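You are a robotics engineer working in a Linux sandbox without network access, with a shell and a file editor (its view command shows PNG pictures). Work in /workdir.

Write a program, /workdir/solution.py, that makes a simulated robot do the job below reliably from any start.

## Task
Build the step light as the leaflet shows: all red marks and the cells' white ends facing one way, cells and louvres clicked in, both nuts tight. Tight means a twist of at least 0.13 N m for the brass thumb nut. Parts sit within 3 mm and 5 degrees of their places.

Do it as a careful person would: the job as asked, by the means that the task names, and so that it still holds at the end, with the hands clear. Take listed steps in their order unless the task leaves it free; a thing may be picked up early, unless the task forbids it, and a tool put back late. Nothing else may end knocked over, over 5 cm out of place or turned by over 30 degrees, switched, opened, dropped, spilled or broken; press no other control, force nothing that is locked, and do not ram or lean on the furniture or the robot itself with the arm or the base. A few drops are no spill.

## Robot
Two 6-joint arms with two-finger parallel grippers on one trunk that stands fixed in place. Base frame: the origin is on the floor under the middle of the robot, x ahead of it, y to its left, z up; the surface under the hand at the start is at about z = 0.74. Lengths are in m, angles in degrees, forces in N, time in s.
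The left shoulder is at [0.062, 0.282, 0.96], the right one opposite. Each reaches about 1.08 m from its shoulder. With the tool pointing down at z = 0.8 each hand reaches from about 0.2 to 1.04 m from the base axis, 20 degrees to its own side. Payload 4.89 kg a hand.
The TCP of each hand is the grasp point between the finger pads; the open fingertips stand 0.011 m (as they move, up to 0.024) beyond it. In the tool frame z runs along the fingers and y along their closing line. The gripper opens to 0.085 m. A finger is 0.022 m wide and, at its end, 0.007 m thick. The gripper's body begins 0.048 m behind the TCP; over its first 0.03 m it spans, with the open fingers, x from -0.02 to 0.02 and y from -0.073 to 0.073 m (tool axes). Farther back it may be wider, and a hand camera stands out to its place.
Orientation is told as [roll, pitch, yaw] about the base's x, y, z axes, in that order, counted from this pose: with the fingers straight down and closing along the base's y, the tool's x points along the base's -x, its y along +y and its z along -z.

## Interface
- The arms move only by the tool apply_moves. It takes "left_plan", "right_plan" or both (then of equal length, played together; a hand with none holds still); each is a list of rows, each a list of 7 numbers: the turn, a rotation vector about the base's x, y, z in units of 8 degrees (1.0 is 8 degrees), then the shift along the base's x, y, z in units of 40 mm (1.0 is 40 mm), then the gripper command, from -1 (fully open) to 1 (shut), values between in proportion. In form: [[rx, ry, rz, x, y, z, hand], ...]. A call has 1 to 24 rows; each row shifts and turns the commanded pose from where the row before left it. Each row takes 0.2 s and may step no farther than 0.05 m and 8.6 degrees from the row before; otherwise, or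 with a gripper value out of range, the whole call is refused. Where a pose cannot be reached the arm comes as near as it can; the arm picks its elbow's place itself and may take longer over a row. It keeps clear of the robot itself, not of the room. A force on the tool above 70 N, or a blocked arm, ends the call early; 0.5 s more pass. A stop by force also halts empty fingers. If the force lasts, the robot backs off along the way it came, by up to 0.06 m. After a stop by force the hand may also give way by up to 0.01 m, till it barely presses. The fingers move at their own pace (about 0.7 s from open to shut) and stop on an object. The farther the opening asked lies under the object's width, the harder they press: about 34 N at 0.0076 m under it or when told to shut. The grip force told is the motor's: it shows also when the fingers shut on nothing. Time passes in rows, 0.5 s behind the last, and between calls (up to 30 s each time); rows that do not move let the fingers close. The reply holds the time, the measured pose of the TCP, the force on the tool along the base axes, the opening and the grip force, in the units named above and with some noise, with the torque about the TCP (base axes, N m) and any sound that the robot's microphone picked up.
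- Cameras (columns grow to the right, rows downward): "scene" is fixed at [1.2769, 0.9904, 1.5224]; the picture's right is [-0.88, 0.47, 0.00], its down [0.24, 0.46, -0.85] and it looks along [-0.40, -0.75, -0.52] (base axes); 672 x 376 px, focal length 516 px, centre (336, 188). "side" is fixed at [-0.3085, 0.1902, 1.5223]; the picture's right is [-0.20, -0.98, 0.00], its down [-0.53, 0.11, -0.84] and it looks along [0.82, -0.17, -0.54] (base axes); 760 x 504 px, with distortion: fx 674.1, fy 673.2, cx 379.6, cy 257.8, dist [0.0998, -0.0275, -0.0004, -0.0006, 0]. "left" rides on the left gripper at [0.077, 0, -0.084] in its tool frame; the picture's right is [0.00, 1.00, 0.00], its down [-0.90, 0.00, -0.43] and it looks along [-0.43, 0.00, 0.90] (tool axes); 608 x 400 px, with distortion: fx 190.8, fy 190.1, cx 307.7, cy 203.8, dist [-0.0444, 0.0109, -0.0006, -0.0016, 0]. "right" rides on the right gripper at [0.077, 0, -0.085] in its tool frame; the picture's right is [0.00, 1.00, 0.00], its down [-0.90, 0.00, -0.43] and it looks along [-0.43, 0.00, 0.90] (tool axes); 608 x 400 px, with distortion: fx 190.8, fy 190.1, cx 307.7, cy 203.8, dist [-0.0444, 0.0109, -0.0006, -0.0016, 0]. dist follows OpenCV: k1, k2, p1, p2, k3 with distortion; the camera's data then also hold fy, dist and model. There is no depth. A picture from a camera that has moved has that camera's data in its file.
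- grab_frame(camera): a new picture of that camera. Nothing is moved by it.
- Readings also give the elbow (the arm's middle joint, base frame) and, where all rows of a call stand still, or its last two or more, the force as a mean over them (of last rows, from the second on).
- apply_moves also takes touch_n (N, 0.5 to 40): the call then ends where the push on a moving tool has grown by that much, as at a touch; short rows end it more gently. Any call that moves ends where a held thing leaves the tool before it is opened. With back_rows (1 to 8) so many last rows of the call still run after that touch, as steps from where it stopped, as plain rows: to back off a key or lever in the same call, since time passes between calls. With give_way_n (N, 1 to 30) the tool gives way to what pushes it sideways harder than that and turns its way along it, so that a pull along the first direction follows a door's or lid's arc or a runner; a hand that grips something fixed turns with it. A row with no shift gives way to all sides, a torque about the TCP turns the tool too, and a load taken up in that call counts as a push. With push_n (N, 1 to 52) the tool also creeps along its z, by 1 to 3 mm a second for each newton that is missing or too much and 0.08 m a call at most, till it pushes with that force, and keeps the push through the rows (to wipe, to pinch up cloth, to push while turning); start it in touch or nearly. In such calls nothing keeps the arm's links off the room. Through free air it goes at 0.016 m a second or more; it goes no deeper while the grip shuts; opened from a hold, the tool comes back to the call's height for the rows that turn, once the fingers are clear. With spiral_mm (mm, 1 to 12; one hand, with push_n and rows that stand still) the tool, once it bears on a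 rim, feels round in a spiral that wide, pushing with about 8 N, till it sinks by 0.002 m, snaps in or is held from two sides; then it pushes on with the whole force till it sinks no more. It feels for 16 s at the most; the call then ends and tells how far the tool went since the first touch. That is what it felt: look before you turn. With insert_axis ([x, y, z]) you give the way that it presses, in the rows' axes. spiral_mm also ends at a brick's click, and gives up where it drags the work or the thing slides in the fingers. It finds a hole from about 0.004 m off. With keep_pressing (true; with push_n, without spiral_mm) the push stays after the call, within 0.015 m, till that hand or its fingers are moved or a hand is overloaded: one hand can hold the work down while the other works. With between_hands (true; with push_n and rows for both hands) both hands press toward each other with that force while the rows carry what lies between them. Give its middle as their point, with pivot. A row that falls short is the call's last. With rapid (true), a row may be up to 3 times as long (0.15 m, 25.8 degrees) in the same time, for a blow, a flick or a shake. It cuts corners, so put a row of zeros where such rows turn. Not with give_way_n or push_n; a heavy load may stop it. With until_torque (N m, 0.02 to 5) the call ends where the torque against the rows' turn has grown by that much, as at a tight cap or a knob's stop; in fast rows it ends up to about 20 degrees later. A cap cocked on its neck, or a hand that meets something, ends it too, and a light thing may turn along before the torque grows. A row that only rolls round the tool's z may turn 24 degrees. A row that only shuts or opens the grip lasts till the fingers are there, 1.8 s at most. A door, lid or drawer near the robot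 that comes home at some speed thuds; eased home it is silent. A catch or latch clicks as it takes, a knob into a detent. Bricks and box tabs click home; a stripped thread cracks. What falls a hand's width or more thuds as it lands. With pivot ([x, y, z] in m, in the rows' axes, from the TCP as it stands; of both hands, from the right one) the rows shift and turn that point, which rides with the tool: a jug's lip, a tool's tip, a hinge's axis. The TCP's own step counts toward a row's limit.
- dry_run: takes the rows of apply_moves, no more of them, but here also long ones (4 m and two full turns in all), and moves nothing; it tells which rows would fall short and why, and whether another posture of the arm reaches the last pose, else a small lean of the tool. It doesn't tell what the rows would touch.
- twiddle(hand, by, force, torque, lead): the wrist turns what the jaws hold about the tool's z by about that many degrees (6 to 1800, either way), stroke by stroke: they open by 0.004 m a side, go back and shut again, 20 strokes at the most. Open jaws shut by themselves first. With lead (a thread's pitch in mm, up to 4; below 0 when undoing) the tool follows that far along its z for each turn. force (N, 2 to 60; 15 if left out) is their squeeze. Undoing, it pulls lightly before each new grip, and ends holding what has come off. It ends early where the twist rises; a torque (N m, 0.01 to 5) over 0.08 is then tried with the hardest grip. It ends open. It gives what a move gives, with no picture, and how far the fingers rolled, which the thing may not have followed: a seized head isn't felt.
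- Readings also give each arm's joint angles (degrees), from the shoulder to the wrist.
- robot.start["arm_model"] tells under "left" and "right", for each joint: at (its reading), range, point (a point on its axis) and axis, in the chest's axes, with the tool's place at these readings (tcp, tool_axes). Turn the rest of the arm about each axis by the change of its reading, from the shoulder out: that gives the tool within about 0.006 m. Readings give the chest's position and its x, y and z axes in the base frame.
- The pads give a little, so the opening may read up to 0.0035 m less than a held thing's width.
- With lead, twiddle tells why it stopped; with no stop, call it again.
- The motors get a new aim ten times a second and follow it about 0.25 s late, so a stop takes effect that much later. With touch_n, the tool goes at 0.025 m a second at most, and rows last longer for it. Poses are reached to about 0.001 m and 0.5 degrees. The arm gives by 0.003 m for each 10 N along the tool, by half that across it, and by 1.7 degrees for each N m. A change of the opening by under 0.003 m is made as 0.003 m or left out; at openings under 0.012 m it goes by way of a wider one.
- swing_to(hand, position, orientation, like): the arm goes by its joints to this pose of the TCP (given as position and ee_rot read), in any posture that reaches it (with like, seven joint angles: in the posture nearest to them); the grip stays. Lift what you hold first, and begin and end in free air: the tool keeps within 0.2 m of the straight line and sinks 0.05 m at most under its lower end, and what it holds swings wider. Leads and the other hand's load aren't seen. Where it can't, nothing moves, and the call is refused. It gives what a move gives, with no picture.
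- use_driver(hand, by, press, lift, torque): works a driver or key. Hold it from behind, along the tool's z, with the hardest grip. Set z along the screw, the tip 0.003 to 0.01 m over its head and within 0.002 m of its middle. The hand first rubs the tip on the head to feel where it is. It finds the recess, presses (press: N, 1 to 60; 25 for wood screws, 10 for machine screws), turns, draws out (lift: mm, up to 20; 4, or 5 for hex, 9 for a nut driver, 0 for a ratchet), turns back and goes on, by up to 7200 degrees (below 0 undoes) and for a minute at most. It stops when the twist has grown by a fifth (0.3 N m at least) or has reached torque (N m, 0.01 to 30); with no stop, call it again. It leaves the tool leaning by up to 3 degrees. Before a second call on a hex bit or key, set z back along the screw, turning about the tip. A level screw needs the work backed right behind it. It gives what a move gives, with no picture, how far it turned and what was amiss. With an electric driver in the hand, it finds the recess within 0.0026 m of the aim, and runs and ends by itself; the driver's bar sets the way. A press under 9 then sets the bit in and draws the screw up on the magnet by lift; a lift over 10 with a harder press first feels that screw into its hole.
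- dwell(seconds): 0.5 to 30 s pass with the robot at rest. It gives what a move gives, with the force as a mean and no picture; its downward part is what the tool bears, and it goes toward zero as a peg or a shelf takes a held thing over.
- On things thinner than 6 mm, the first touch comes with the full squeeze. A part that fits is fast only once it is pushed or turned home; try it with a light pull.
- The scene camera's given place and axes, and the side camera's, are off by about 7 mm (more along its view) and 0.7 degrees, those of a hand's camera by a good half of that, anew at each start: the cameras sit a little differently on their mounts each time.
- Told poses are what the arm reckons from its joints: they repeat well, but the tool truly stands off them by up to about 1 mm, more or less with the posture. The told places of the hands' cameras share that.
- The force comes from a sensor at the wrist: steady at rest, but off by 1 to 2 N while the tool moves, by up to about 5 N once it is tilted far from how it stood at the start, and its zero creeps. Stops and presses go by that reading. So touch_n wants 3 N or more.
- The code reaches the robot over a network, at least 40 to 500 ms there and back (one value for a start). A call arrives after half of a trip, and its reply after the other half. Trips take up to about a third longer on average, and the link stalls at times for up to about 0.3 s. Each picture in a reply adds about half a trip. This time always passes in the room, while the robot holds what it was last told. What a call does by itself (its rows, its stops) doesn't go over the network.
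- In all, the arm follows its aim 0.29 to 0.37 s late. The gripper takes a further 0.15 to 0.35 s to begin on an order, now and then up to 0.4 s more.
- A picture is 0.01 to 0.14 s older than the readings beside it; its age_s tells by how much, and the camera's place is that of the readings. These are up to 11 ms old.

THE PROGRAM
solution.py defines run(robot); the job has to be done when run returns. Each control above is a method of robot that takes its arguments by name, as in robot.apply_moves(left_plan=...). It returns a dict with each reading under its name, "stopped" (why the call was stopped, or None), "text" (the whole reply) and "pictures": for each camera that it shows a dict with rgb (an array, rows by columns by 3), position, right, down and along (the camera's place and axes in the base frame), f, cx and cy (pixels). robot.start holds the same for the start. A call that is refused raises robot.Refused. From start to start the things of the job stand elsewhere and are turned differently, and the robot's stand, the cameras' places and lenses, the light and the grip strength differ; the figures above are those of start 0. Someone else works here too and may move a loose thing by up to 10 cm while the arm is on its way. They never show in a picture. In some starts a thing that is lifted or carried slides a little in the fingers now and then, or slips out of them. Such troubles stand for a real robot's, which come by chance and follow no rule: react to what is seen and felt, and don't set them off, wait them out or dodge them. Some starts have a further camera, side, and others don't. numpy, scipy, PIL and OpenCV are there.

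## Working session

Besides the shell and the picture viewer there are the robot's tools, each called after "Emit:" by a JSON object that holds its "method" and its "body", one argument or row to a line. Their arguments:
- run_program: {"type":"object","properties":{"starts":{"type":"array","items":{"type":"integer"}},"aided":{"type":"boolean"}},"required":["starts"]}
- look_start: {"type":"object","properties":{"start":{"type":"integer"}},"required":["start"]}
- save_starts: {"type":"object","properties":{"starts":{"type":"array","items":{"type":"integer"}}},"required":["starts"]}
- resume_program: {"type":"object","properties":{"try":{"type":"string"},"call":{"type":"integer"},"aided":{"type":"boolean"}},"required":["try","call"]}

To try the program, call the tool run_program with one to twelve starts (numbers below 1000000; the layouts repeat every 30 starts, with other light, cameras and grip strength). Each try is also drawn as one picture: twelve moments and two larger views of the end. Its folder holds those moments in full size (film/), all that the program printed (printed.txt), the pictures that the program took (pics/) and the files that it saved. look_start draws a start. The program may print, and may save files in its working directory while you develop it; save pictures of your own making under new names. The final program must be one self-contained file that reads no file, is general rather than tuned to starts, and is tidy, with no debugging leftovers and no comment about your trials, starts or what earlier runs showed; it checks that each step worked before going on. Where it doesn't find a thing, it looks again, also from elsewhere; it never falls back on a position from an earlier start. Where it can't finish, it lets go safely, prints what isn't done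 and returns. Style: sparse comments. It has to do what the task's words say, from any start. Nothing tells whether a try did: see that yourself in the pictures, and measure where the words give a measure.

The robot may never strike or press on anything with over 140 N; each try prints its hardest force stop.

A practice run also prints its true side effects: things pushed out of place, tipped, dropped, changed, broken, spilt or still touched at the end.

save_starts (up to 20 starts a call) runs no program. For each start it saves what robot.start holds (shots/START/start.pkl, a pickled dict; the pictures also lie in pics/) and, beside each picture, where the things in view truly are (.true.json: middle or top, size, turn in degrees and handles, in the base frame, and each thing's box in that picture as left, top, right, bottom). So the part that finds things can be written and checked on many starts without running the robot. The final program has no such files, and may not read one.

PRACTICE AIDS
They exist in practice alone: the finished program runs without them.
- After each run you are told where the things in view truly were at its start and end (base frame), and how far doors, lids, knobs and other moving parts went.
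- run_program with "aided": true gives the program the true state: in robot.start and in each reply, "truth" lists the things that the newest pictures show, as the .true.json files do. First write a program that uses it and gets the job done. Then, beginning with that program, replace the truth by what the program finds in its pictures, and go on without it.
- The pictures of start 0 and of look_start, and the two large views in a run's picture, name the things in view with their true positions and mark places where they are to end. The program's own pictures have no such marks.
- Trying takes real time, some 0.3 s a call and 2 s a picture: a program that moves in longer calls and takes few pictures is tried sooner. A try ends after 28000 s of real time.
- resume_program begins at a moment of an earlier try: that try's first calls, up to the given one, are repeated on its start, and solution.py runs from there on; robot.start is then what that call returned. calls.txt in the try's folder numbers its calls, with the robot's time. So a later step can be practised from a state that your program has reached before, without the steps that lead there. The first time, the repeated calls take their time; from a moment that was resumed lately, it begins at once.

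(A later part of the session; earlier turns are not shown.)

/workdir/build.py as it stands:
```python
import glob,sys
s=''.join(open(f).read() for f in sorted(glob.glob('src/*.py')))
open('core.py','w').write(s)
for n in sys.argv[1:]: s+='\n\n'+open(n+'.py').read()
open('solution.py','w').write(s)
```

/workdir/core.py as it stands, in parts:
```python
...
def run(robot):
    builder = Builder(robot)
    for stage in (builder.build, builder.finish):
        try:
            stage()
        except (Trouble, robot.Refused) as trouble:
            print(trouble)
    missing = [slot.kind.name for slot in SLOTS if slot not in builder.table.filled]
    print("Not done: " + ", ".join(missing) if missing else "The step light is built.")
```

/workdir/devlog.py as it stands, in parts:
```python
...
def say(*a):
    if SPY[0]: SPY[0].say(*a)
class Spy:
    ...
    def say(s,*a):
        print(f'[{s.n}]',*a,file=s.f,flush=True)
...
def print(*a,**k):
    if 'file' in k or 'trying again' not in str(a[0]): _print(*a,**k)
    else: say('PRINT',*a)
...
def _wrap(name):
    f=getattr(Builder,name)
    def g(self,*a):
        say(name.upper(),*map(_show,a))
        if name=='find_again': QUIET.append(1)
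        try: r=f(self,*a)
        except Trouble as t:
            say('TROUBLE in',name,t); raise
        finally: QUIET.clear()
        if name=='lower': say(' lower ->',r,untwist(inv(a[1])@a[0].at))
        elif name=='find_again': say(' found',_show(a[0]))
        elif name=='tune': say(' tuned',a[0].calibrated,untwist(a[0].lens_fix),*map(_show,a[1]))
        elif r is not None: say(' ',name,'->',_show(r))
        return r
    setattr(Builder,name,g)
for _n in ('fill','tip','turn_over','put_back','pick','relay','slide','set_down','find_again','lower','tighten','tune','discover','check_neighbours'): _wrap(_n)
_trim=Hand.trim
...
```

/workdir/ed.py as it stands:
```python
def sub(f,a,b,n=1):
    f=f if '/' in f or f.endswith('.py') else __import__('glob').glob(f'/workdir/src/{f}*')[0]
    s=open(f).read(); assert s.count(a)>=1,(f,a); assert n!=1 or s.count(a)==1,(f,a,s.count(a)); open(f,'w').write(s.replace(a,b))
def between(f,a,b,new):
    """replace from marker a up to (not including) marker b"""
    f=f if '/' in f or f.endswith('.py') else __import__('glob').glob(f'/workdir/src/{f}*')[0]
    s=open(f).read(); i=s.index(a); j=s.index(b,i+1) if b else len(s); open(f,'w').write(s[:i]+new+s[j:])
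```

```bash
cd /workdir && time (python3 mock.py 1 2 3 4 5 6 7 8 9 10 11 12 > tmp/m1.txt 2>&1 & python3 mock.py 13 14 15 16 17 18 19 20 21 22 23 24 > tmp/m2.txt 2>&1; wait); cat tmp/m1.txt tmp/m2.txt | cut -c1-200
```

```text
1 ok 213c 84p 893s cpu2 lr Rcel Lcel Lcel Lboa Lref Llen Lcov Llou Llou Llou Rlou [relay louvre 45 True] Llou Lnut Lnut
2 ok 212c 85p 904s cpu2 lr Lcel Lcel Lcel Lboa^15 Lref^20/16 [slide lens 24 True] Llen^20/32 Lcov Llou Llou Llou Llou Lnut Rnut
3 ok 217c 87p 906s cpu2 lr Rcel Rcel Rcel Lboa Lref^5 [slide lens 48 True] Llen^15 Lcov Llou Llou Rlou Rlou^5 [relay louvre 43 True] Rlou Rnut Rnut
4 ok 202c 83p 858s cpu1 lr Rcel Rcel Rcel Lboa Lref Llen^10 Rcov Rlou Rlou Rlou Rlou Rnut Rnut
5 ok 206c 85p 881s cpu2 lr Rcel Rcel Rcel Lboa Lref^20 [slide lens 72 True] Llen^20 Lcov Llou Llou Llou Rlou Lnut Lnut
6 ok 236c 89p 957s cpu2 lr Lhou [relay housing 196 True] Lcel Lcel Rcel [relay cell 117 True] Lcel Lboa Lref Llen^5 Lcov Llou Llou Llou Rlou [relay louvre 45 True] Llou Lnut Lnut
7 ok 214c 85p 905s cpu2 lr Lcel Lcel Lcel Lboa Lref^20 [slide lens 72 True] Llen^20 Rcov^5 Llou Llou Llou Rlou Lnut Rnut
8 ok 197c 83p 841s cpu1 lr Rcel Rcel Rcel Lboa Lref Llen^5 Rcov Rlou Rlou Rlou Rlou Rnut Rnut
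9 ok 207c 84p 873s cpu2 lr Rcel Rcel Rcel Lboa Lref [slide lens 60 True] Llen^5 Lcov Llou Llou Llou Llou Lnut Lnut
10 ok 230c 89p 950s cpu3 lr Lcel Lcel Lcel Lboa^10 [slide reflector 72 True] Lref^10 [slide lens 144 True] Llen^10 Lcov Llou Llou Llou Rlou [relay louvre 66 True] Llou Lnut Rnut
11 ok 204c 83p 871s cpu1 lr Rcel Rcel Rcel Lboa Lref^5 Llen^10 Lcov Llou Llou Rlou Rlou Lnut Lnut
12 ok 195c 83p 838s cpu1 lr Rcel Rcel Rcel Rboa Rref Rlen Rcov Rlou Rlou Rlou Rlou Rnut Rnut
13 ok 245c 91p 974s cpu3 lr Lcel Lcel Lcel Lboa Lref^20/-16 [slide lens 84 True] Llen^20 Lcov Llou Llou^5 [relay louvre 81 True] Llou Llou^15 [relay louvre 59 True] Llou Rlou [relay louvre 73 True] Ll
14 ok 230c 89p 957s cpu3 lr Lcel Lcel Lcel Lboa [slide reflector 24 True] Lref^20/-32 [slide lens 120 True] Llen^10 Lcov Llou Llou Llou Rlou [relay louvre 62 True] Llou Lnut Lnut
15 ok 221c 87p 929s cpu3 lr Rcel Rcel Rcel Lboa^5 [slide reflector 72 True] Lref^5 [slide lens 144 True] Llen^5 Rcov Rlou Rlou Rlou Rlou Rnut Lnut
16 ok 215c 86p 902s cpu2 lr Rcel Rcel Rcel Lboa Lref [slide lens 84 True] Llen Lcov Llou Rlou Rlou Rlou^15 [relay louvre 64 True] Rlou Rnut Rnut
17 ok 210c 85p 882s cpu2 lr Rcel Rcel Rcel Lboa Lref Llen Rcov Rlou Rlou Rlou RlouX [relay louvre 49 True] Rlou Rnut Rnut
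18 ok 199c 83p 853s cpu1 lr Rcel Rcel Rcel Lboa Lref Llen^20/32 Rcov Rlou Rlou Rlou Rlou Lnut Lnut
19 ok 213c 85p 899s cpu2 lr Rcel Rcel Rcel Lboa Lref [slide lens 36 True] Llen Rcov Rlou Rlou Rlou Rlou Rnut Lnut
20 ok 221c 87p 936s cpu2 lr Rcel Rcel Rcel Lboa Lref^5 [slide lens 84 True] Llen Rcov^15/26 Rlou Rlou Rlou RlouX [relay louvre 49 True] Llou Rnut Rnut
21 ok 209c 84p 868s cpu2 lr Lcel Lcel Lcel Lboa Lref Llen Lcov^35/23 [relay cover 115 True] Lcov Llou Llou Llou Llou Lnut Lnut
22 ok 215c 84p 919s cpu2 lr Rcel Rcel Rcel Lboa Lref^15 [slide lens 48 True] Llen^20 Lcov Llou Llou Llou Rlou Rnut Rnut
23 ok 199c 83p 854s cpu1 lr Rcel Rcel Rcel Lboa Lref^5 Llen^20/16 Rcov Rlou Rlou Rlou Rlou Lnut Lnut
24 ok 238c 89p 977s cpu3 lr Rcel Lcel Lcel Lboa Lref [slide lens 60 True] Llen Lcov Llou Rlou Rlou [relay louvre 53 True] Llou LlouX^30 [relay louvre 130 True] Llou Lnut Rnut
real	0m48.388s
user	1m29.445s
sys	0m2.047s
```

Emit:
{"method": "run_program", "body": {
  "starts": [96,97,98,99,100,101,102,103,104,105]
}}

```text
start 96: the program ran to its end; ended at 139 s after 67 calls; force stops 0; side effects: sl cell1 is still touched; picture: runs/024_start96/film.png
truly, at the start (base frame, m): step light housing middle [0.855, 0.009, 0.769], turned -23.0 degrees; green lamp board middle [0.904, 0.324, 0.751], turned -166.0 degrees; white reflector middle [0.921, 0.255, 0.755], turned -166.0 degrees; blue lens middle [0.939, 0.185, 0.753], turned -166.0 degrees; step light cover middle [0.611, 0.056, 0.757], turned -133.0 degrees; green cell middle [0.686, -0.132, 0.753], turned -159.0 degrees; green cell middle [0.702, -0.171, 0.753], turned -159.0 degrees; green cell middle [0.717, -0.21, 0.753], turned -159.0 degrees; brass thumb nut middle [0.58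, -0.076, 0.746], turned -67.0 degrees; brass thumb nut middle [0.64, -0.041, 0.746], turned -24.0 degrees; black louvre middle [0.81, -0.097, 0.745], turned -134.0 degrees; black louvre middle [0.562, -0.265, 0.745], turned 49.0 degrees; black louvre middle [0.446, -0.084, 0.745], turned -37.0 degrees; black louvre middle [0.647, -0.252, 0.745], turned -138.0 degrees; cell rest middle [0.701, -0.17, 0.746], turned -159.0 degrees
truly, at the end (base frame, m): step light housing middle [0.75, 0.175, 0.769], turned -52.0 degrees; green lamp board middle [0.904, 0.324, 0.751], turned -166.0 degrees; white reflector middle [0.921, 0.255, 0.755], turned -166.0 degrees; blue lens middle [0.939, 0.185, 0.753], turned -166.0 degrees; step light cover middle [0.611, 0.056, 0.757], turned -133.0 degrees; green cell middle [0.687, -0.133, 0.753], turned -159.0 degrees; green cell middle [0.796, 0.213, 0.819], turned -52.0 degrees; green cell middle [0.717, -0.211, 0.753], turned -159.0 degrees; brass thumb nut middle [0.58, -0.076, 0.746], turned -67.0 degrees; brass thumb nut middle [0.64, -0.041, 0.746], turned -24.0 degrees; black louvre middle [0.81, -0.097, 0.745], turned -134.0 degrees; black louvre middle [0.562, -0.265, 0.745], turned 49.0 degrees; black louvre middle [0.446, -0.084, 0.745], turned -37.0 degrees; black louvre middle [0.647, -0.252, 0.745], turned -138.0 degrees; parts rest middle [0.921, 0.255, 0.745], turned -166.0 degrees; brass clamp washer middle [1.128, 0.354, 0.744], turned 135.0 degrees
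lution.py", line 1744, in build
    self.persist(self.fill, slot)
    ~~~~~~~~~~~~^^^^^^^^^^^^^^^^^
  File "solution.py", line 1734, in persist
    return step(*arguments)
  File "solution.py", line 1831, in g
    try: r=f(self,*a)
           ~^^^^^^^^^
  File "solution.py", line 1690, in fill
    hand, thing = self.put_in(slot)
                  ~~~~~~~~~~~^^^^^^
  File "solution.py", line 1672, in put_in
    if self.lower(hand, G, slot, searching=attempt > 0):
       ~~~~~~~~~~^^^^^^^^^^^^^^^^^^^^^^^^^^^^^^^^^^^^^^
TypeError: _wrap.<locals>.g() got an unexpected keyword argument 'searching'

start 97: the program ran to its end; ended at 109 s after 55 calls; force stops 0; side effects: sl cell2 is still touched; picture: runs/024_start97/film.png
truly, at the start (base frame, m): step light housing middle [0.733, 0.181, 0.769], turned -133.0 degrees; green lamp board middle [0.919, 0.239, 0.751], turned -133.0 degrees; white reflector middle [0.971, 0.19, 0.755], turned -133.0 degrees; blue lens middle [1.023, 0.141, 0.753], turned -133.0 degrees; step light cover middle [0.89, -0.088, 0.757], turned -141.0 degrees; green cell middle [0.601, -0.061, 0.753], turned -120.0 degrees; green cell middle [0.638, -0.082, 0.753], turned -120.0 degrees; green cell middle [0.674, -0.103, 0.753], turned -120.0 degrees; brass thumb nut middle [0.771, -0.032, 0.746], turned 52.0 degrees; brass thumb nut middle [0.768, -0.222, 0.746], turned -47.0 degrees; black louvre middle [0.586, -0.228, 0.745], turned -136.0 degrees; black louvre middle [0.515, -0.108, 0.745], turned 6.0 degrees; black louvre middle [0.714, -0.269, 0.745], turned 117.0 degrees; black louvre middle [0.56, 0.017, 0.745], turned -103.0 degrees; cell rest middle [0.637, -0.082, 0.746], turned -120.0 degrees; step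 light leaflet middle [1.062, -0.216, 0.873], turned -127.0 degrees
truly, at the end (base frame, m): step light housing middle [0.733, 0.181, 0.769], turned -133.0 degrees; green lamp board middle [0.919, 0.239, 0.751], turned -133.0 degrees; white reflector middle [0.971, 0.19, 0.755], turned -133.0 degrees; blue lens middle [1.023, 0.141, 0.753], turned -133.0 degrees; step light cover middle [0.89, -0.088, 0.757], turned -141.0 degrees; green cell middle [0.602, -0.061, 0.753], turned -120.0 degrees; green cell middle [0.638, -0.082, 0.753], turned -120.0 degrees; green cell middle [0.69, 0.223, 0.819], turned -134.0 degrees; brass thumb nut middle [0.771, -0.032, 0.746], turned 52.0 degrees; brass thumb nut middle [0.768, -0.222, 0.746], turned -47.0 degrees; black louvre middle [0.586, -0.228, 0.745], turned -136.0 degrees; black louvre middle [0.515, -0.108, 0.745], turned 6.0 degrees; black louvre middle [0.714, -0.269, 0.745], turned 117.0 degrees; black louvre middle [0.56, 0.017, 0.745], turned -103.0 degrees; parts rest middle [0.971, 0.19, 0.745], turned -133.0 degrees; cell rest middle [0.637, -0.082, 0.746], turned -120.0 degrees
lution.py", line 1744, in build
    self.persist(self.fill, slot)
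    ~~~~~~~~~~~~^^^^^^^^^^^^^^^^^
  File "solution.py", line 1734, in persist
    return step(*arguments)
  File "solution.py", line 1831, in g
    try: r=f(self,*a)
           ~^^^^^^^^^
  File "solution.py", line 1690, in fill
    hand, thing = self.put_in(slot)
                  ~~~~~~~~~~~^^^^^^
  File "solution.py", line 1672, in put_in
    if self.lower(hand, G, slot, searching=attempt > 0):
       ~~~~~~~~~~^^^^^^^^^^^^^^^^^^^^^^^^^^^^^^^^^^^^^^
TypeError: _wrap.<locals>.g() got an unexpected keyword argument 'searching'

start 98: the program ran to its end; ended at 97 s after 52 calls; force stops 0; side effects: sl cell0 is still touched; picture: runs/024_start98/film.png
truly, at the start (base frame, m): step light housing middle [0.67, 0.101, 0.769], turned -175.0 degrees; green lamp board middle [0.863, 0.358, 0.751], turned -136.0 degrees; white reflector middle [0.913, 0.306, 0.755], turned -136.0 degrees; blue lens middle [0.963, 0.254, 0.753], turned -136.0 degrees; step light cover middle [0.863, -0.029, 0.757], turned -157.0 degrees; green cell middle [0.627, -0.072, 0.753], turned -139.0 degrees; green cell middle [0.655, -0.104, 0.753], turned -139.0 degrees; green cell middle [0.682, -0.135, 0.753], turned -139.0 degrees; brass thumb nut middle [0.624, -0.355, 0.746], turned -32.0 degrees; brass thumb nut middle [0.526, -0.223, 0.746], turned -49.0 degrees; black louvre middle [0.5, 0.072, 0.745], turned -138.0 degrees; black louvre middle [0.654, -0.233, 0.745], turned -97.0 degrees; black louvre middle [0.79, -0.191, 0.745], turned -131.0 degrees; black louvre middle [0.421, -0.074, 0.745], turned -59.0 degrees; cell rest middle [0.654, -0.103, 0.746], turned -139.0 degrees; parts rest middle [0.913, 0.306, 0.745], turned -136.0 degrees
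truly, at the end (base frame, m): step light housing middle [0.67, 0.101, 0.769], turned -175.0 degrees; green lamp board middle [0.863, 0.358, 0.751], turned -136.0 degrees; white reflector middle [0.913, 0.306, 0.755], turned -136.0 degrees; blue lens middle [0.963, 0.254, 0.753], turned -136.0 degrees; step light cover middle [0.863, -0.029, 0.757], turned -157.0 degrees; green cell middle [0.666, 0.161, 0.819], turned -175.0 degrees; green cell middle [0.655, -0.104, 0.753], turned -138.0 degrees; green cell middle [0.682, -0.135, 0.753], turned -138.0 degrees; brass thumb nut middle [0.624, -0.355, 0.746], turned -32.0 degrees; brass thumb nut middle [0.526, -0.223, 0.746], turned -49.0 degrees; black louvre middle [0.5, 0.072, 0.745], turned -138.0 degrees; black louvre middle [0.654, -0.233, 0.745], turned -97.0 degrees; black louvre middle [0.79, -0.191, 0.745], turned -131.0 degrees; black louvre middle [0.421, -0.074, 0.745], turned -59.0 degrees; cell rest middle [0.654, -0.103, 0.746], turned -138.0 degrees; parts rest middle [0.913, 0.306, 0.745], turned -136.0 degrees
lution.py", line 1744, in build
    self.persist(self.fill, slot)
    ~~~~~~~~~~~~^^^^^^^^^^^^^^^^^
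  File "solution.py", line 1734, in persist
    return step(*arguments)
  File "solution.py", line 1831, in g
    try: r=f(self,*a)
           ~^^^^^^^^^
  File "solution.py", line 1690, in fill
    hand, thing = self.put_in(slot)
                  ~~~~~~~~~~~^^^^^^
  File "solution.py", line 1672, in put_in
    if self.lower(hand, G, slot, searching=attempt > 0):
       ~~~~~~~~~~^^^^^^^^^^^^^^^^^^^^^^^^^^^^^^^^^^^^^^
TypeError: _wrap.<locals>.g() got an unexpected keyword argument 'searching'

start 99: the program ran to its end; ended at 93 s after 50 calls; force stops 0; side effects: sl cell0 is still touched; picture: runs/024_start99/film.png
truly, at the start (base frame, m): step light housing middle [0.693, 0.179, 0.769], turned -61.0 degrees; green lamp board middle [0.888, 0.379, 0.751], turned -110.0 degrees; white reflector middle [0.955, 0.354, 0.755], turned -110.0 degrees; blue lens middle [1.023, 0.33, 0.753], turned -110.0 degrees; step light cover middle [0.797, -0.007, 0.757], turned -137.0 degrees; green cell middle [0.58, -0.012, 0.753], turned -137.0 degrees; green cell middle [0.609, -0.043, 0.753], turned -137.0 degrees; green cell middle [0.638, -0.073, 0.753], turned -137.0 degrees; brass thumb nut middle [0.593, 0.136, 0.746], turned -129.0 degrees; brass thumb nut middle [0.607, -0.273, 0.746], turned -21.0 degrees; black louvre middle [0.574, -0.204, 0.745], turned -155.0 degrees; black louvre middle [0.708, -0.17, 0.745], turned -82.0 degrees; black louvre middle [0.416, 0.11, 0.745], turned 5.0 degrees; black louvre middle [0.443, -0.036, 0.745], turned 138.0 degrees; cell rest middle [0.608, -0.042, 0.746], turned -137.0 degrees
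truly, at the end (base frame, m): step light housing middle [0.693, 0.179, 0.769], turned -61.0 degrees; green lamp board middle [0.888, 0.379, 0.751], turned -110.0 degrees; white reflector middle [0.955, 0.354, 0.755], turned -110.0 degrees; blue lens middle [1.023, 0.33, 0.753], turned -110.0 degrees; step light cover middle [0.797, -0.007, 0.757], turned -137.0 degrees; green cell middle [0.731, 0.194, 0.819], turned -61.0 degrees; green cell middle [0.609, -0.043, 0.753], turned -137.0 degrees; green cell middle [0.638, -0.073, 0.753], turned -137.0 degrees; brass thumb nut middle [0.593, 0.136, 0.746], turned -129.0 degrees; brass thumb nut middle [0.607, -0.273, 0.746], turned -21.0 degrees; black louvre middle [0.574, -0.204, 0.745], turned -155.0 degrees; black louvre middle [0.708, -0.17, 0.745], turned -82.0 degrees; black louvre middle [0.416, 0.11, 0.745], turned 5.0 degrees; black louvre middle [0.443, -0.036, 0.745], turned 138.0 degrees; cell rest middle [0.608, -0.042, 0.746], turned -137.0 degrees; parts rest middle [0.955, 0.354, 0.745], turned -110.0 degrees
lution.py", line 1744, in build
    self.persist(self.fill, slot)
    ~~~~~~~~~~~~^^^^^^^^^^^^^^^^^
  File "solution.py", line 1734, in persist
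    return step(*arguments)
  File "solution.py", line 1831, in g
    try: r=f(self,*a)
           ~^^^^^^^^^
  File "solution.py", line 1690, in fill
    hand, thing = self.put_in(slot)
                  ~~~~~~~~~~~^^^^^^
  File "solution.py", line 1672, in put_in
    if self.lower(hand, G, slot, searching=attempt > 0):
       ~~~~~~~~~~^^^^^^^^^^^^^^^^^^^^^^^^^^^^^^^^^^^^^^
TypeError: _wrap.<locals>.g() got an unexpected keyword argument 'searching'

start 100: the program ran to its end; ended at 106 s after 55 calls; force stops 0; side effects: sl cell0 is still touched; picture: runs/024_start100/film.png
truly, at the start (base frame, m): step light housing middle [0.761, 0.251, 0.769], turned -147.0 degrees; green lamp board middle [0.916, 0.109, 0.751], turned -101.0 degrees; white reflector middle [0.986, 0.095, 0.755], turned -101.0 degrees; blue lens middle [1.057, 0.081, 0.753], turned -101.0 degrees; step light cover middle [0.709, 0.051, 0.757], turned 139.0 degrees; green cell middle [0.66, -0.035, 0.753], turned -159.0 degrees; green cell middle [0.675, -0.074, 0.753], turned -159.0 degrees; green cell middle [0.69, -0.114, 0.753], turned -159.0 degrees; brass thumb nut middle [0.435, -0.159, 0.746], turned 164.0 degrees; brass thumb nut middle [0.839, -0.147, 0.746], turned -166.0 degrees; black louvre middle [0.834, -0.064, 0.745], turned 44.0 degrees; black louvre middle [0.575, -0.274, 0.745], turned 64.0 degrees; black louvre middle [0.639, -0.235, 0.745], turned 144.0 degrees; black louvre middle [0.463, 0.052, 0.745], turned -2.0 degrees; cell rest middle [0.675, -0.073, 0.746], turned -159.0 degrees
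truly, at the end (base frame, m): step light housing middle [0.761, 0.251, 0.769], turned -147.0 degrees; green lamp board middle [0.916, 0.109, 0.751], turned -101.0 degrees; white reflector middle [0.986, 0.095, 0.755], turned -101.0 degrees; blue lens middle [1.057, 0.081, 0.753], turned -101.0 degrees; step light cover middle [0.709, 0.051, 0.757], turned 139.0 degrees; green cell middle [0.728, 0.301, 0.819], turned -148.0 degrees; green cell middle [0.675, -0.074, 0.753], turned -159.0 degrees; green cell middle [0.69, -0.114, 0.753], turned -159.0 degrees; brass thumb nut middle [0.435, -0.159, 0.746], turned 164.0 degrees; brass thumb nut middle [0.839, -0.147, 0.746], turned -166.0 degrees; black louvre middle [0.834, -0.064, 0.745], turned 44.0 degrees; black louvre middle [0.575, -0.274, 0.745], turned 64.0 degrees; black louvre middle [0.639, -0.235, 0.745], turned 144.0 degrees; black louvre middle [0.463, 0.052, 0.745], turned -2.0 degrees; parts rest middle [0.986, 0.095, 0.745], turned -101.0 degrees; cell rest middle [0.675, -0.073, 0.746], turned -159.0 degrees
lution.py", line 1744, in build
    self.persist(self.fill, slot)
    ~~~~~~~~~~~~^^^^^^^^^^^^^^^^^
  File "solution.py", line 1734, in persist
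    return step(*arguments)
  File "solution.py", line 1831, in g
    try: r=f(self,*a)
           ~^^^^^^^^^
  File "solution.py", line 1690, in fill
    hand, thing = self.put_in(slot)
                  ~~~~~~~~~~~^^^^^^
  File "solution.py", line 1672, in put_in
    if self.lower(hand, G, slot, searching=attempt > 0):
       ~~~~~~~~~~^^^^^^^^^^^^^^^^^^^^^^^^^^^^^^^^^^^^^^
TypeError: _wrap.<locals>.g() got an unexpected keyword argument 'searching'

start 101: the program ran to its end; ended at 102 s after 54 calls; force stops 0; side effects: sl cell0 is still touched; picture: runs/024_start101/film.png
truly, at the start (base frame, m): step light housing middle [0.635, 0.204, 0.769], turned -77.0 degrees; green lamp board middle [0.965, 0.375, 0.751], turned -173.0 degrees; white reflector middle [0.974, 0.303, 0.755], turned -173.0 degrees; blue lens middle [0.983, 0.232, 0.753], turned -173.0 degrees; step light cover middle [0.836, 0.045, 0.757], turned 54.0 degrees; green cell middle [0.623, -0.019, 0.753], turned -125.0 degrees; green cell middle [0.658, -0.044, 0.753], turned -125.0 degrees; green cell middle [0.692, -0.068, 0.753], turned -125.0 degrees; brass thumb nut middle [0.552, -0.072, 0.746], turned 27.0 degrees; brass thumb nut middle [0.483, 0.143, 0.746], turned -49.0 degrees; black louvre middle [0.591, -0.201, 0.745], turned 18.0 degrees; black louvre middle [0.7, -0.317, 0.745], turned -76.0 degrees; black louvre middle [0.723, -0.21, 0.745], turned 68.0 degrees; black louvre middle [0.764, -0.108, 0.745], turned 11.0 degrees; cell rest middle [0.657, -0.043, 0.746], turned -125.0 degrees; step light leaflet middle [1.025, -0.179, 0.873], turned -127.0 degrees
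truly, at the end (base frame, m): step light housing middle [0.635, 0.204, 0.769], turned -77.0 degrees; green lamp board middle [0.965, 0.375, 0.751], turned -173.0 degrees; white reflector middle [0.974, 0.303, 0.755], turned -173.0 degrees; blue lens middle [0.983, 0.232, 0.753], turned -173.0 degrees; step light cover middle [0.836, 0.045, 0.757], turned 54.0 degrees; green cell middle [0.693, 0.218, 0.819], turned -76.0 degrees; green cell middle [0.658, -0.044, 0.753], turned -125.0 degrees; green cell middle [0.692, -0.068, 0.753], turned -125.0 degrees; brass thumb nut middle [0.552, -0.072, 0.746], turned 27.0 degrees; brass thumb nut middle [0.483, 0.143, 0.746], turned -49.0 degrees; black louvre middle [0.591, -0.201, 0.745], turned 18.0 degrees; black louvre middle [0.7, -0.317, 0.745], turned -76.0 degrees; black louvre middle [0.723, -0.21, 0.745], turned 68.0 degrees; black louvre middle [0.764, -0.108, 0.745], turned 11.0 degrees; cell rest middle [0.657, -0.043, 0.746], turned -125.0 degrees; parts rest middle [0.974, 0.303, 0.745], turned -173.0 degrees
lution.py", line 1744, in build
    self.persist(self.fill, slot)
    ~~~~~~~~~~~~^^^^^^^^^^^^^^^^^
  File "solution.py", line 1734, in persist
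    return step(*arguments)
  File "solution.py", line 1831, in g
    try: r=f(self,*a)
           ~^^^^^^^^^
  File "solution.py", line 1690, in fill
    hand, thing = self.put_in(slot)
                  ~~~~~~~~~~~^^^^^^
  File "solution.py", line 1672, in put_in
    if self.lower(hand, G, slot, searching=attempt > 0):
       ~~~~~~~~~~^^^^^^^^^^^^^^^^^^^^^^^^^^^^^^^^^^^^^^
TypeError: _wrap.<locals>.g() got an unexpected keyword argument 'searching'

start 102: the program ran to its end; ended at 108 s after 52 calls; force stops 0; side effects: sl cell1 is still touched; picture: runs/024_start102/film.png
truly, at the start (base frame, m): step light housing middle [0.684, -0.07, 0.769], turned 133.0 degrees; green lamp board middle [0.911, -0.265, 0.751], turned -160.0 degrees; white reflector middle [0.936, -0.332, 0.755], turned -160.0 degrees; blue lens middle [0.961, -0.4, 0.753], turned -160.0 degrees; step light cover middle [0.68, -0.295, 0.757], turned -180.0 degrees; green cell middle [0.481, -0.251, 0.753], turned 179.0 degrees; green cell middle [0.48, -0.293, 0.753], turned 179.0 degrees; green cell middle [0.479, -0.335, 0.753], turned 179.0 degrees; brass thumb nut middle [0.744, -0.204, 0.746], turned 169.0 degrees; brass thumb nut middle [0.642, -0.384, 0.746], turned 118.0 degrees; black louvre middle [0.404, -0.036, 0.745], turned 114.0 degrees; black louvre middle [0.367, -0.396, 0.745], turned 48.0 degrees; black louvre middle [0.388, -0.19, 0.745], turned 10.0 degrees; black louvre middle [0.518, -0.016, 0.745], turned -161.0 degrees; step light leaflet middle [0.604, -0.563, 0.873], turned 174.0 degrees; cell rest middle [0.48, -0.292, 0.746], turned 179.0 degrees
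truly, at the end (base frame, m): step light housing middle [0.684, -0.07, 0.769], turned 133.0 degrees; green lamp board middle [0.911, -0.265, 0.751], turned -160.0 degrees; white reflector middle [0.936, -0.332, 0.755], turned -160.0 degrees; blue lens middle [0.961, -0.4, 0.753], turned -160.0 degrees; step light cover middle [0.68, -0.295, 0.757], turned -180.0 degrees; green cell middle [0.481, -0.251, 0.753], turned 179.0 degrees; green cell middle [0.726, -0.029, 0.819], turned 134.0 degrees; green cell middle [0.479, -0.335, 0.753], turned 179.0 degrees; brass thumb nut middle [0.744, -0.204, 0.746], turned 169.0 degrees; brass thumb nut middle [0.642, -0.384, 0.746], turned 118.0 degrees; black louvre middle [0.404, -0.036, 0.745], turned 114.0 degrees; black louvre middle [0.367, -0.396, 0.745], turned 48.0 degrees; black louvre middle [0.388, -0.19, 0.745], turned 10.0 degrees; black louvre middle [0.518, -0.016, 0.745], turned -161.0 degrees; cell rest middle [0.48, -0.292, 0.746], turned 179.0 degrees; parts rest middle [0.936, -0.332, 0.745], turned -160.0 degrees
lution.py", line 1744, in build
    self.persist(self.fill, slot)
    ~~~~~~~~~~~~^^^^^^^^^^^^^^^^^
  File "solution.py", line 1734, in persist
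    return step(*arguments)
  File "solution.py", line 1831, in g
    try: r=f(self,*a)
           ~^^^^^^^^^
  File "solution.py", line 1690, in fill
    hand, thing = self.put_in(slot)
                  ~~~~~~~~~~~^^^^^^
  File "solution.py", line 1672, in put_in
    if self.lower(hand, G, slot, searching=attempt > 0):
       ~~~~~~~~~~^^^^^^^^^^^^^^^^^^^^^^^^^^^^^^^^^^^^^^
TypeError: _wrap.<locals>.g() got an unexpected keyword argument 'searching'

start 103: the program ran to its end; ended at 121 s after 56 calls; force stops 0; side effects: sl cell2 is still touched; picture: runs/024_start103/film.png
truly, at the start (base frame, m): step light housing middle [0.734, 0.251, 0.769], turned 4.0 degrees; green lamp board middle [0.952, 0.37, 0.751], turned -128.0 degrees; white reflector middle [1.009, 0.326, 0.755], turned -128.0 degrees; blue lens middle [1.066, 0.282, 0.753], turned -128.0 degrees; step light cover middle [0.824, 0.131, 0.757], turned -132.0 degrees; green cell middle [0.618, 0.09, 0.753], turned -140.0 degrees; green cell middle [0.645, 0.058, 0.753], turned -140.0 degrees; green cell middle [0.672, 0.025, 0.753], turned -140.0 degrees; brass thumb nut middle [0.632, -0.041, 0.746], turned -126.0 degrees; brass thumb nut middle [0.577, 0.142, 0.746], turned -30.0 degrees; black louvre middle [0.927, 0.112, 0.745], turned -27.0 degrees; black louvre middle [0.934, 0.025, 0.745], turned -59.0 degrees; black louvre middle [0.558, -0.112, 0.745], turned -85.0 degrees; black louvre middle [0.807, -0.195, 0.745], turned -39.0 degrees; cell rest middle [0.645, 0.058, 0.746], turned -140.0 degrees
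truly, at the end (base frame, m): step light housing middle [0.734, 0.251, 0.769], turned 4.0 degrees; green lamp board middle [0.952, 0.37, 0.751], turned -128.0 degrees; white reflector middle [1.009, 0.326, 0.755], turned -128.0 degrees; blue lens middle [1.066, 0.282, 0.753], turned -128.0 degrees; step light cover middle [0.824, 0.131, 0.757], turned -132.0 degrees; green cell middle [0.618, 0.09, 0.753], turned -140.0 degrees; green cell middle [0.645, 0.058, 0.753], turned -140.0 degrees; green cell middle [0.731, 0.311, 0.819], turned 4.0 degrees; brass thumb nut middle [0.632, -0.041, 0.746], turned -126.0 degrees; brass thumb nut middle [0.577, 0.142, 0.746], turned -30.0 degrees; black louvre middle [0.927, 0.112, 0.745], turned -27.0 degrees; black louvre middle [0.934, 0.025, 0.745], turned -59.0 degrees; black louvre middle [0.558, -0.112, 0.745], turned -85.0 degrees; black louvre middle [0.807, -0.195, 0.745], turned -39.0 degrees; cell rest middle [0.645, 0.058, 0.746], turned -140.0 degrees; parts rest middle [1.009, 0.326, 0.745], turned -128.0 degrees
lution.py", line 1744, in build
    self.persist(self.fill, slot)
    ~~~~~~~~~~~~^^^^^^^^^^^^^^^^^
  File "solution.py", line 1734, in persist
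    return step(*arguments)
  File "solution.py", line 1831, in g
    try: r=f(self,*a)
           ~^^^^^^^^^
  File "solution.py", line 1690, in fill
    hand, thing = self.put_in(slot)
                  ~~~~~~~~~~~^^^^^^
  File "solution.py", line 1672, in put_in
    if self.lower(hand, G, slot, searching=attempt > 0):
       ~~~~~~~~~~^^^^^^^^^^^^^^^^^^^^^^^^^^^^^^^^^^^^^^
TypeError: _wrap.<locals>.g() got an unexpected keyword argument 'searching'

start 104: the program ran to its end; ended at 121 s after 55 calls; force stops 0; side effects: sl cell2 is still touched; picture: runs/024_start104/film.png
truly, at the start (base frame, m): step light housing middle [0.761, 0.191, 0.769], turned -37.0 degrees; green lamp board middle [0.948, 0.3, 0.751], turned -120.0 degrees; white reflector middle [1.01, 0.263, 0.755], turned -120.0 degrees; blue lens middle [1.072, 0.227, 0.753], turned -120.0 degrees; step light cover middle [0.873, 0.042, 0.757], turned -128.0 degrees; green cell middle [0.645, 0.012, 0.753], turned -129.0 degrees; green cell middle [0.678, -0.015, 0.753], turned -129.0 degrees; green cell middle [0.711, -0.041, 0.753], turned -129.0 degrees; brass thumb nut middle [0.524, -0.107, 0.746], turned -120.0 degrees; brass thumb nut middle [0.706, -0.11, 0.746], turned 69.0 degrees; black louvre middle [0.766, -0.141, 0.745], turned 97.0 degrees; black louvre middle [0.668, 0.129, 0.745], turned 121.0 degrees; black louvre middle [0.713, -0.224, 0.745], turned 24.0 degrees; black louvre middle [0.59, -0.058, 0.745], turned 137.0 degrees; cell rest middle [0.677, -0.014, 0.746], turned -129.0 degrees
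truly, at the end (base frame, m): step light housing middle [0.761, 0.191, 0.769], turned -37.0 degrees; green lamp board middle [0.948, 0.3, 0.751], turned -120.0 degrees; white reflector middle [1.01, 0.263, 0.755], turned -120.0 degrees; blue lens middle [1.072, 0.227, 0.753], turned -120.0 degrees; step light cover middle [0.873, 0.042, 0.757], turned -128.0 degrees; green cell middle [0.646, 0.011, 0.753], turned -129.0 degrees; green cell middle [0.678, -0.015, 0.753], turned -129.0 degrees; green cell middle [0.796, 0.24, 0.819], turned -36.0 degrees; brass thumb nut middle [0.524, -0.107, 0.746], turned -120.0 degrees; brass thumb nut middle [0.706, -0.11, 0.746], turned 69.0 degrees; black louvre middle [0.766, -0.141, 0.745], turned 97.0 degrees; black louvre middle [0.668, 0.129, 0.745], turned 121.0 degrees; black louvre middle [0.713, -0.224, 0.745], turned 24.0 degrees; black louvre middle [0.59, -0.058, 0.745], turned 137.0 degrees; parts rest middle [1.01, 0.263, 0.745], turned -120.0 degrees; cell rest middle [0.678, -0.014, 0.746], turned -129.0 degrees
lution.py", line 1744, in build
    self.persist(self.fill, slot)
    ~~~~~~~~~~~~^^^^^^^^^^^^^^^^^
  File "solution.py", line 1734, in persist
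    return step(*arguments)
  File "solution.py", line 1831, in g
    try: r=f(self,*a)
           ~^^^^^^^^^
  File "solution.py", line 1690, in fill
    hand, thing = self.put_in(slot)
                  ~~~~~~~~~~~^^^^^^
  File "solution.py", line 1672, in put_in
    if self.lower(hand, G, slot, searching=attempt > 0):
       ~~~~~~~~~~^^^^^^^^^^^^^^^^^^^^^^^^^^^^^^^^^^^^^^
TypeError: _wrap.<locals>.g() got an unexpected keyword argument 'searching'

start 105: the program ran to its end; ended at 107 s after 53 calls; force stops 0; side effects: sl cell2 is still touched; picture: runs/024_start105/film.png
truly, at the start (base frame, m): step light housing middle [0.7, 0.116, 0.769], turned 61.0 degrees; green lamp board middle [0.926, 0.149, 0.751], turned -121.0 degrees; white reflector middle [0.988, 0.111, 0.755], turned -121.0 degrees; blue lens middle [1.049, 0.074, 0.753], turned -121.0 degrees; step light cover middle [0.845, -0.051, 0.757], turned -37.0 degrees; green cell middle [0.683, -0.142, 0.753], turned -134.0 degrees; green cell middle [0.713, -0.171, 0.753], turned -134.0 degrees; green cell middle [0.743, -0.201, 0.753], turned -134.0 degrees; brass thumb nut middle [0.635, -0.119, 0.746], turned -64.0 degrees; brass thumb nut middle [0.665, -0.249, 0.746], turned 45.0 degrees; black louvre middle [0.704, -0.306, 0.745], turned -118.0 degrees; black louvre middle [0.626, -0.214, 0.745], turned 133.0 degrees; black louvre middle [0.835, -0.159, 0.745], turned 57.0 degrees; black louvre middle [0.563, -0.018, 0.745], turned 19.0 degrees; cell rest middle [0.712, -0.171, 0.746], turned -134.0 degrees
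truly, at the end (base frame, m): step light housing middle [0.7, 0.116, 0.769], turned 61.0 degrees; green lamp board middle [0.926, 0.149, 0.751], turned -121.0 degrees; white reflector middle [0.988, 0.111, 0.755], turned -121.0 degrees; blue lens middle [1.049, 0.074, 0.753], turned -121.0 degrees; step light cover middle [0.89, -0.008, 0.757], turned -37.0 degrees; green cell middle [0.684, -0.143, 0.753], turned -134.0 degrees; green cell middle [0.714, -0.172, 0.753], turned -134.0 degrees; green cell middle [0.647, 0.144, 0.819], turned 61.0 degrees; brass thumb nut middle [0.635, -0.119, 0.746], turned -64.0 degrees; brass thumb nut middle [0.665, -0.249, 0.746], turned 45.0 degrees; black louvre middle [0.704, -0.306, 0.745], turned -118.0 degrees; black louvre middle [0.626, -0.214, 0.745], turned 133.0 degrees; black louvre middle [0.835, -0.159, 0.745], turned 57.0 degrees; black louvre middle [0.563, -0.018, 0.745], turned 19.0 degrees; cell rest middle [0.713, -0.171, 0.746], turned -134.0 degrees; parts rest middle [0.988, 0.111, 0.745], turned -121.0 degrees
lution.py", line 1744, in build
    self.persist(self.fill, slot)
    ~~~~~~~~~~~~^^^^^^^^^^^^^^^^^
  File "solution.py", line 1734, in persist
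    return step(*arguments)
  File "solution.py", line 1831, in g
    try: r=f(self,*a)
           ~^^^^^^^^^
  File "solution.py", line 1690, in fill
    hand, thing = self.put_in(slot)
                  ~~~~~~~~~~~^^^^^^
  File "solution.py", line 1672, in put_in
    if self.lower(hand, G, slot, searching=attempt > 0):
       ~~~~~~~~~~^^^^^^^^^^^^^^^^^^^^^^^^^^^^^^^^^^^^^^
TypeError: _wrap.<locals>.g() got an unexpected keyword argument 'searching'
```

```bash
cd /workdir && python3 - <<'EOF'
from ed import *
sub('devlog.py','def g(self,*a):','def g(self,*a,**k):')
sub('devlog.py','say(name.upper(),*map(_show,a))','say(name.upper(),*map(_show,a),k or "")')
sub('devlog.py','try: r=f(self,*a)','try: r=f(self,*a,**k)')
EOF
python3 build.py devlog xf; cat mock.py | head -90; python3 -m pyflakes solution.py 2>/dev/null | head
```

```text
"""Kinematic mock with perfect perception: exercises planner and job logic."""
import sys,types,time,pickle,glob,traceback
import dv,core
from core import *
from dv import truth,KINDS,brief
real=dict(search=core.search,Fit=core.Fit,share=core.share,sight=core.Table.sightings)
def overview(s):
    if 1<=s<=12: return dv.survey_shots(s)
    g=glob.glob(f'runs/*_start{s}/fits.pkl')
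    return dv.logged(g[0].split('/')[1])[:6] if g else None
class Mock:
    class Refused(Exception): pass
    def __init__(m,s):
        m.start=pickle.load(open(f'shots/{s}/start.pkl','rb'))
        m.things=[types.SimpleNamespace(kind=KINDS[k],pose=shifted(T,z=1 if k=='cell' else 0),done=False) for k,T in truth(s) if k in KINDS and k!='leaflet']
        m.H={n:Hand(m,n) for n in('left','right')}; m.at={n:h.aim.copy() for n,h in m.H.items()}; m.w={n:85.3 for n in m.H}; m.held={n:None for n in m.H}
        m.calls=m.rows=m.pics=0; m.time=0
    def reply(m,stopped=None,text=''):
        r=dict(stopped=stopped,text=text)
        for n,T in m.at.items():
            r[n+'_position']=T[:3,3]/1000; r[n+'_ee_rot']=Rotation.from_matrix(T[:3,:3]).as_euler('xyz',degrees=True); r[n+'_gripper_width']=m.w[n]/1000
        return r
    def support(m,t,P):
        B=[x for x in m.things if x.kind is HOUSING][0]
        for sl in SLOTS:
            if sl.kind is t.kind and apart(B.pose@sl.pose,P)<1.2: return TABLE+sl.pose[2,3]+(5.5 if t.kind is NUT else 0),sl
        return TABLE,None
    def apply_moves(m,left_plan=None,right_plan=None,touch_n=None,**k):
        n='left' if left_plan else 'right'; rows=left_plan or right_plan; m.calls+=1; m.time+=1; text=''
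        assert len(rows)<=24
        for r in rows:
            r=np.array(r); m.time+=max(.2,np.linalg.norm(r[3:6])*40/25 if touch_n else 0)
            assert np.linalg.norm(r[:3])*8<=8.6 and np.linalg.norm(r[3:6])*40<=50,r
            T=m.at[n].copy(); T[:3,:3]=Rotation.from_rotvec(r[:3]*8,degrees=True).as_matrix()@T[:3,:3]; T[:3,3]+=r[3:6]*40
            st,roll,_=m.H[n].posture(T)
            if st>816.5 or abs(roll)>175: print('   UNREACHABLE',st,roll); return m.reply(None,'out of reach')
            ask=85.3*(1-r[6])/2
            if m.held[n] and ask>m.w[n]+1: m.held[n]=None
            if not m.held[n]:
                tip=apply(T,[0,0,-22])
                for t in m.things:
                    q=apply(inv(t.pose),tip)
                    for k,g in enumerate(t.kind.grips):
                        if ask<g.width<m.w[n]-3 and abs(q[k])<45 and abs(q[1-k])<(9 if t.kind is NUT else 4) and -6<q[2]<t.kind.size[2]+6 and not t.done: m.held[n]=(t,inv(T)@t.pose); m.w[n]=g.width
                if not m.held[n]: m.w[n]=ask
            if m.held[n]:
                t,rel=m.held[n]; P=T@rel; z,sl=m.support(t,P)
                if P[2,3]<z-.01 and touch_n:
                    T[2,3]+=z-P[2,3]; m.at[n]=T; t.pose=T@rel
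                    if sl and sl.kind is not NUT: t.done=True
                    return m.reply('touch','heard: snap' if sl and sl.clicks else '')
                t.pose=P
            elif ask<1:
                tip=apply(T,corners(box(-11,11,-7,7,-24,-24))); low=tip[tip[:,2]<tip[:,2].min()+1.5].mean(0); low[2]=tip[:,2].min()
                for t in m.things:
                    q=apply(inv(t.pose),low)
                    if (abs(q[:2])<t.kind.size[:2]/2+3).all() and q[2]<t.kind.size[2]:
                        if touch_n: T[2,3]+=t.kind.size[2]-q[2]; m.at[n]=T; return m.reply('touch')
                        t.pose=shifted(t.pose,*(T-m.at[n])[:2,3])
            m.at[n]=T
        return m.reply()
    def twiddle(m,hand,**k):
        m.held[hand][0].done=True; m.held[hand]=None; m.w[hand]=32; m.time+=150
        return m.reply('x','fingers rolled: 2000.0 rose to the torque')
def test(s,verbose=False):
    ov=overview(s)
    if ov is None: return
    m=Mock(s); core.search=real['search']
    leaf=core.search(LEAFLET,ov,(800,0),750,TABLE)[0][1]
    def near(kind,c,r): return sorted([t for t in m.things if t.kind is kind and np.hypot(*(t.pose[:2,3]-c))<r],key=lambda t:np.hypot(*(t.pose[:2,3]-c)))
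    core.search=lambda kind,shots,c,r,z,most=1,least=0:[(1,leaf)] if kind is LEAFLET else [(1,t.pose.copy()) for t in near(kind,c,r)][:most]
    core.Table.sightings=lambda self,kind,shots,z,centre=None,radius=0:[(1,t.pose.copy()) for t in m.things if t.kind is kind]
    class F:
        def __init__(f,kind,guess,*a,**k):
            t=near(kind,guess[:2,3],8); f.support=1.0 if t else 0; f.error=np.zeros(6)
            f.pose=min(kind.turns(t[0].pose),key=lambda U:abs(wrap(yaw_of(U)-yaw_of(guess)))) if t else guess
            if t and kind is NUT: f.pose=guess.copy(); f.pose[:3,3]=t[0].pose[:3,3]
    core.Fit=F; core.Table.seated=lambda *a:True; core.share=lambda m,p,s,T:1 if T.ndim==2 else real['share'](m,p,s,T)
    def cal(hand,*a): hand.calibrated=True; return True
    core.calibrate=cal
    def look(h): m.pics+=1; m.time+=.5; return types.SimpleNamespace(tool=h.at.copy())
    core.Hand.look=look
    b=Builder(m); ev=[]
    lr=b.look_round
    b.look_round=lambda *a:(lr(*a),list(ov))[1]
    for name in('relay','slide','pick'):
        def w(thing,x,f=getattr(b,name),name=name):
            T=thing.pose.copy()
            if name=='pick':
                ev.append(f'{x.hand.name[0].upper()}{thing.kind.name[:3]}'+('X' if x.grip is not thing.kind.grips[0] else '')+(f'^{tilt_of(x.hold):.0f}' if tilt_of(x.hold)>1 else '')+(f'/{x.hold[0,3]-x.hold[0,2]*22:.0f}' if abs(x.hold[0,3]-x.hold[0,2]*22)>8 else '')); return f(thing,x)
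```

```bash
cd /workdir && python3 - <<'EOF'
from ed import *
sub('80','''        except (Trouble, robot.Refused) as trouble:
            print(trouble)
    missing''','''        except Exception as trouble:
            print(f"Stopped: {trouble}")
    missing''')
sub('devlog.py','''            say('TROUBLE in',name,t); raise
''','''            say('TROUBLE in',name,t); raise
        except Exception:
            say(traceback.format_exc()); raise
''')
sub('devlog.py',"for _n in ('fill',","for _n in ('build','finish','fill',")
sub('mock.py',"from dv import truth","exec(open('devlog.py').read(),core.__dict__)\nfrom dv import truth")
EOF
python3 build.py devlog xf; python3 mock.py 1 6 13 | cut -c1-150
```

```text
1 ok 213c 84p 893s cpu2 lr Rcel Lcel Lcel Lboa Lref Llen Lcov Llou Llou Llou Rlou [relay louvre 45 True] Llou Lnut Lnut
6 ok 236c 89p 957s cpu3 lr Lhou [relay housing 196 True] Lcel Lcel Rcel [relay cell 117 True] Lcel Lboa Lref Llen^5 Lcov Llou Llou Llou Rlou [relay lo
13 ok 245c 91p 974s cpu3 lr Lcel Lcel Lcel Lboa Lref^20/-16 [slide lens 84 True] Llen^20 Lcov Llou Llou^5 [relay louvre 81 True] Llou Llou^15 [relay l
```

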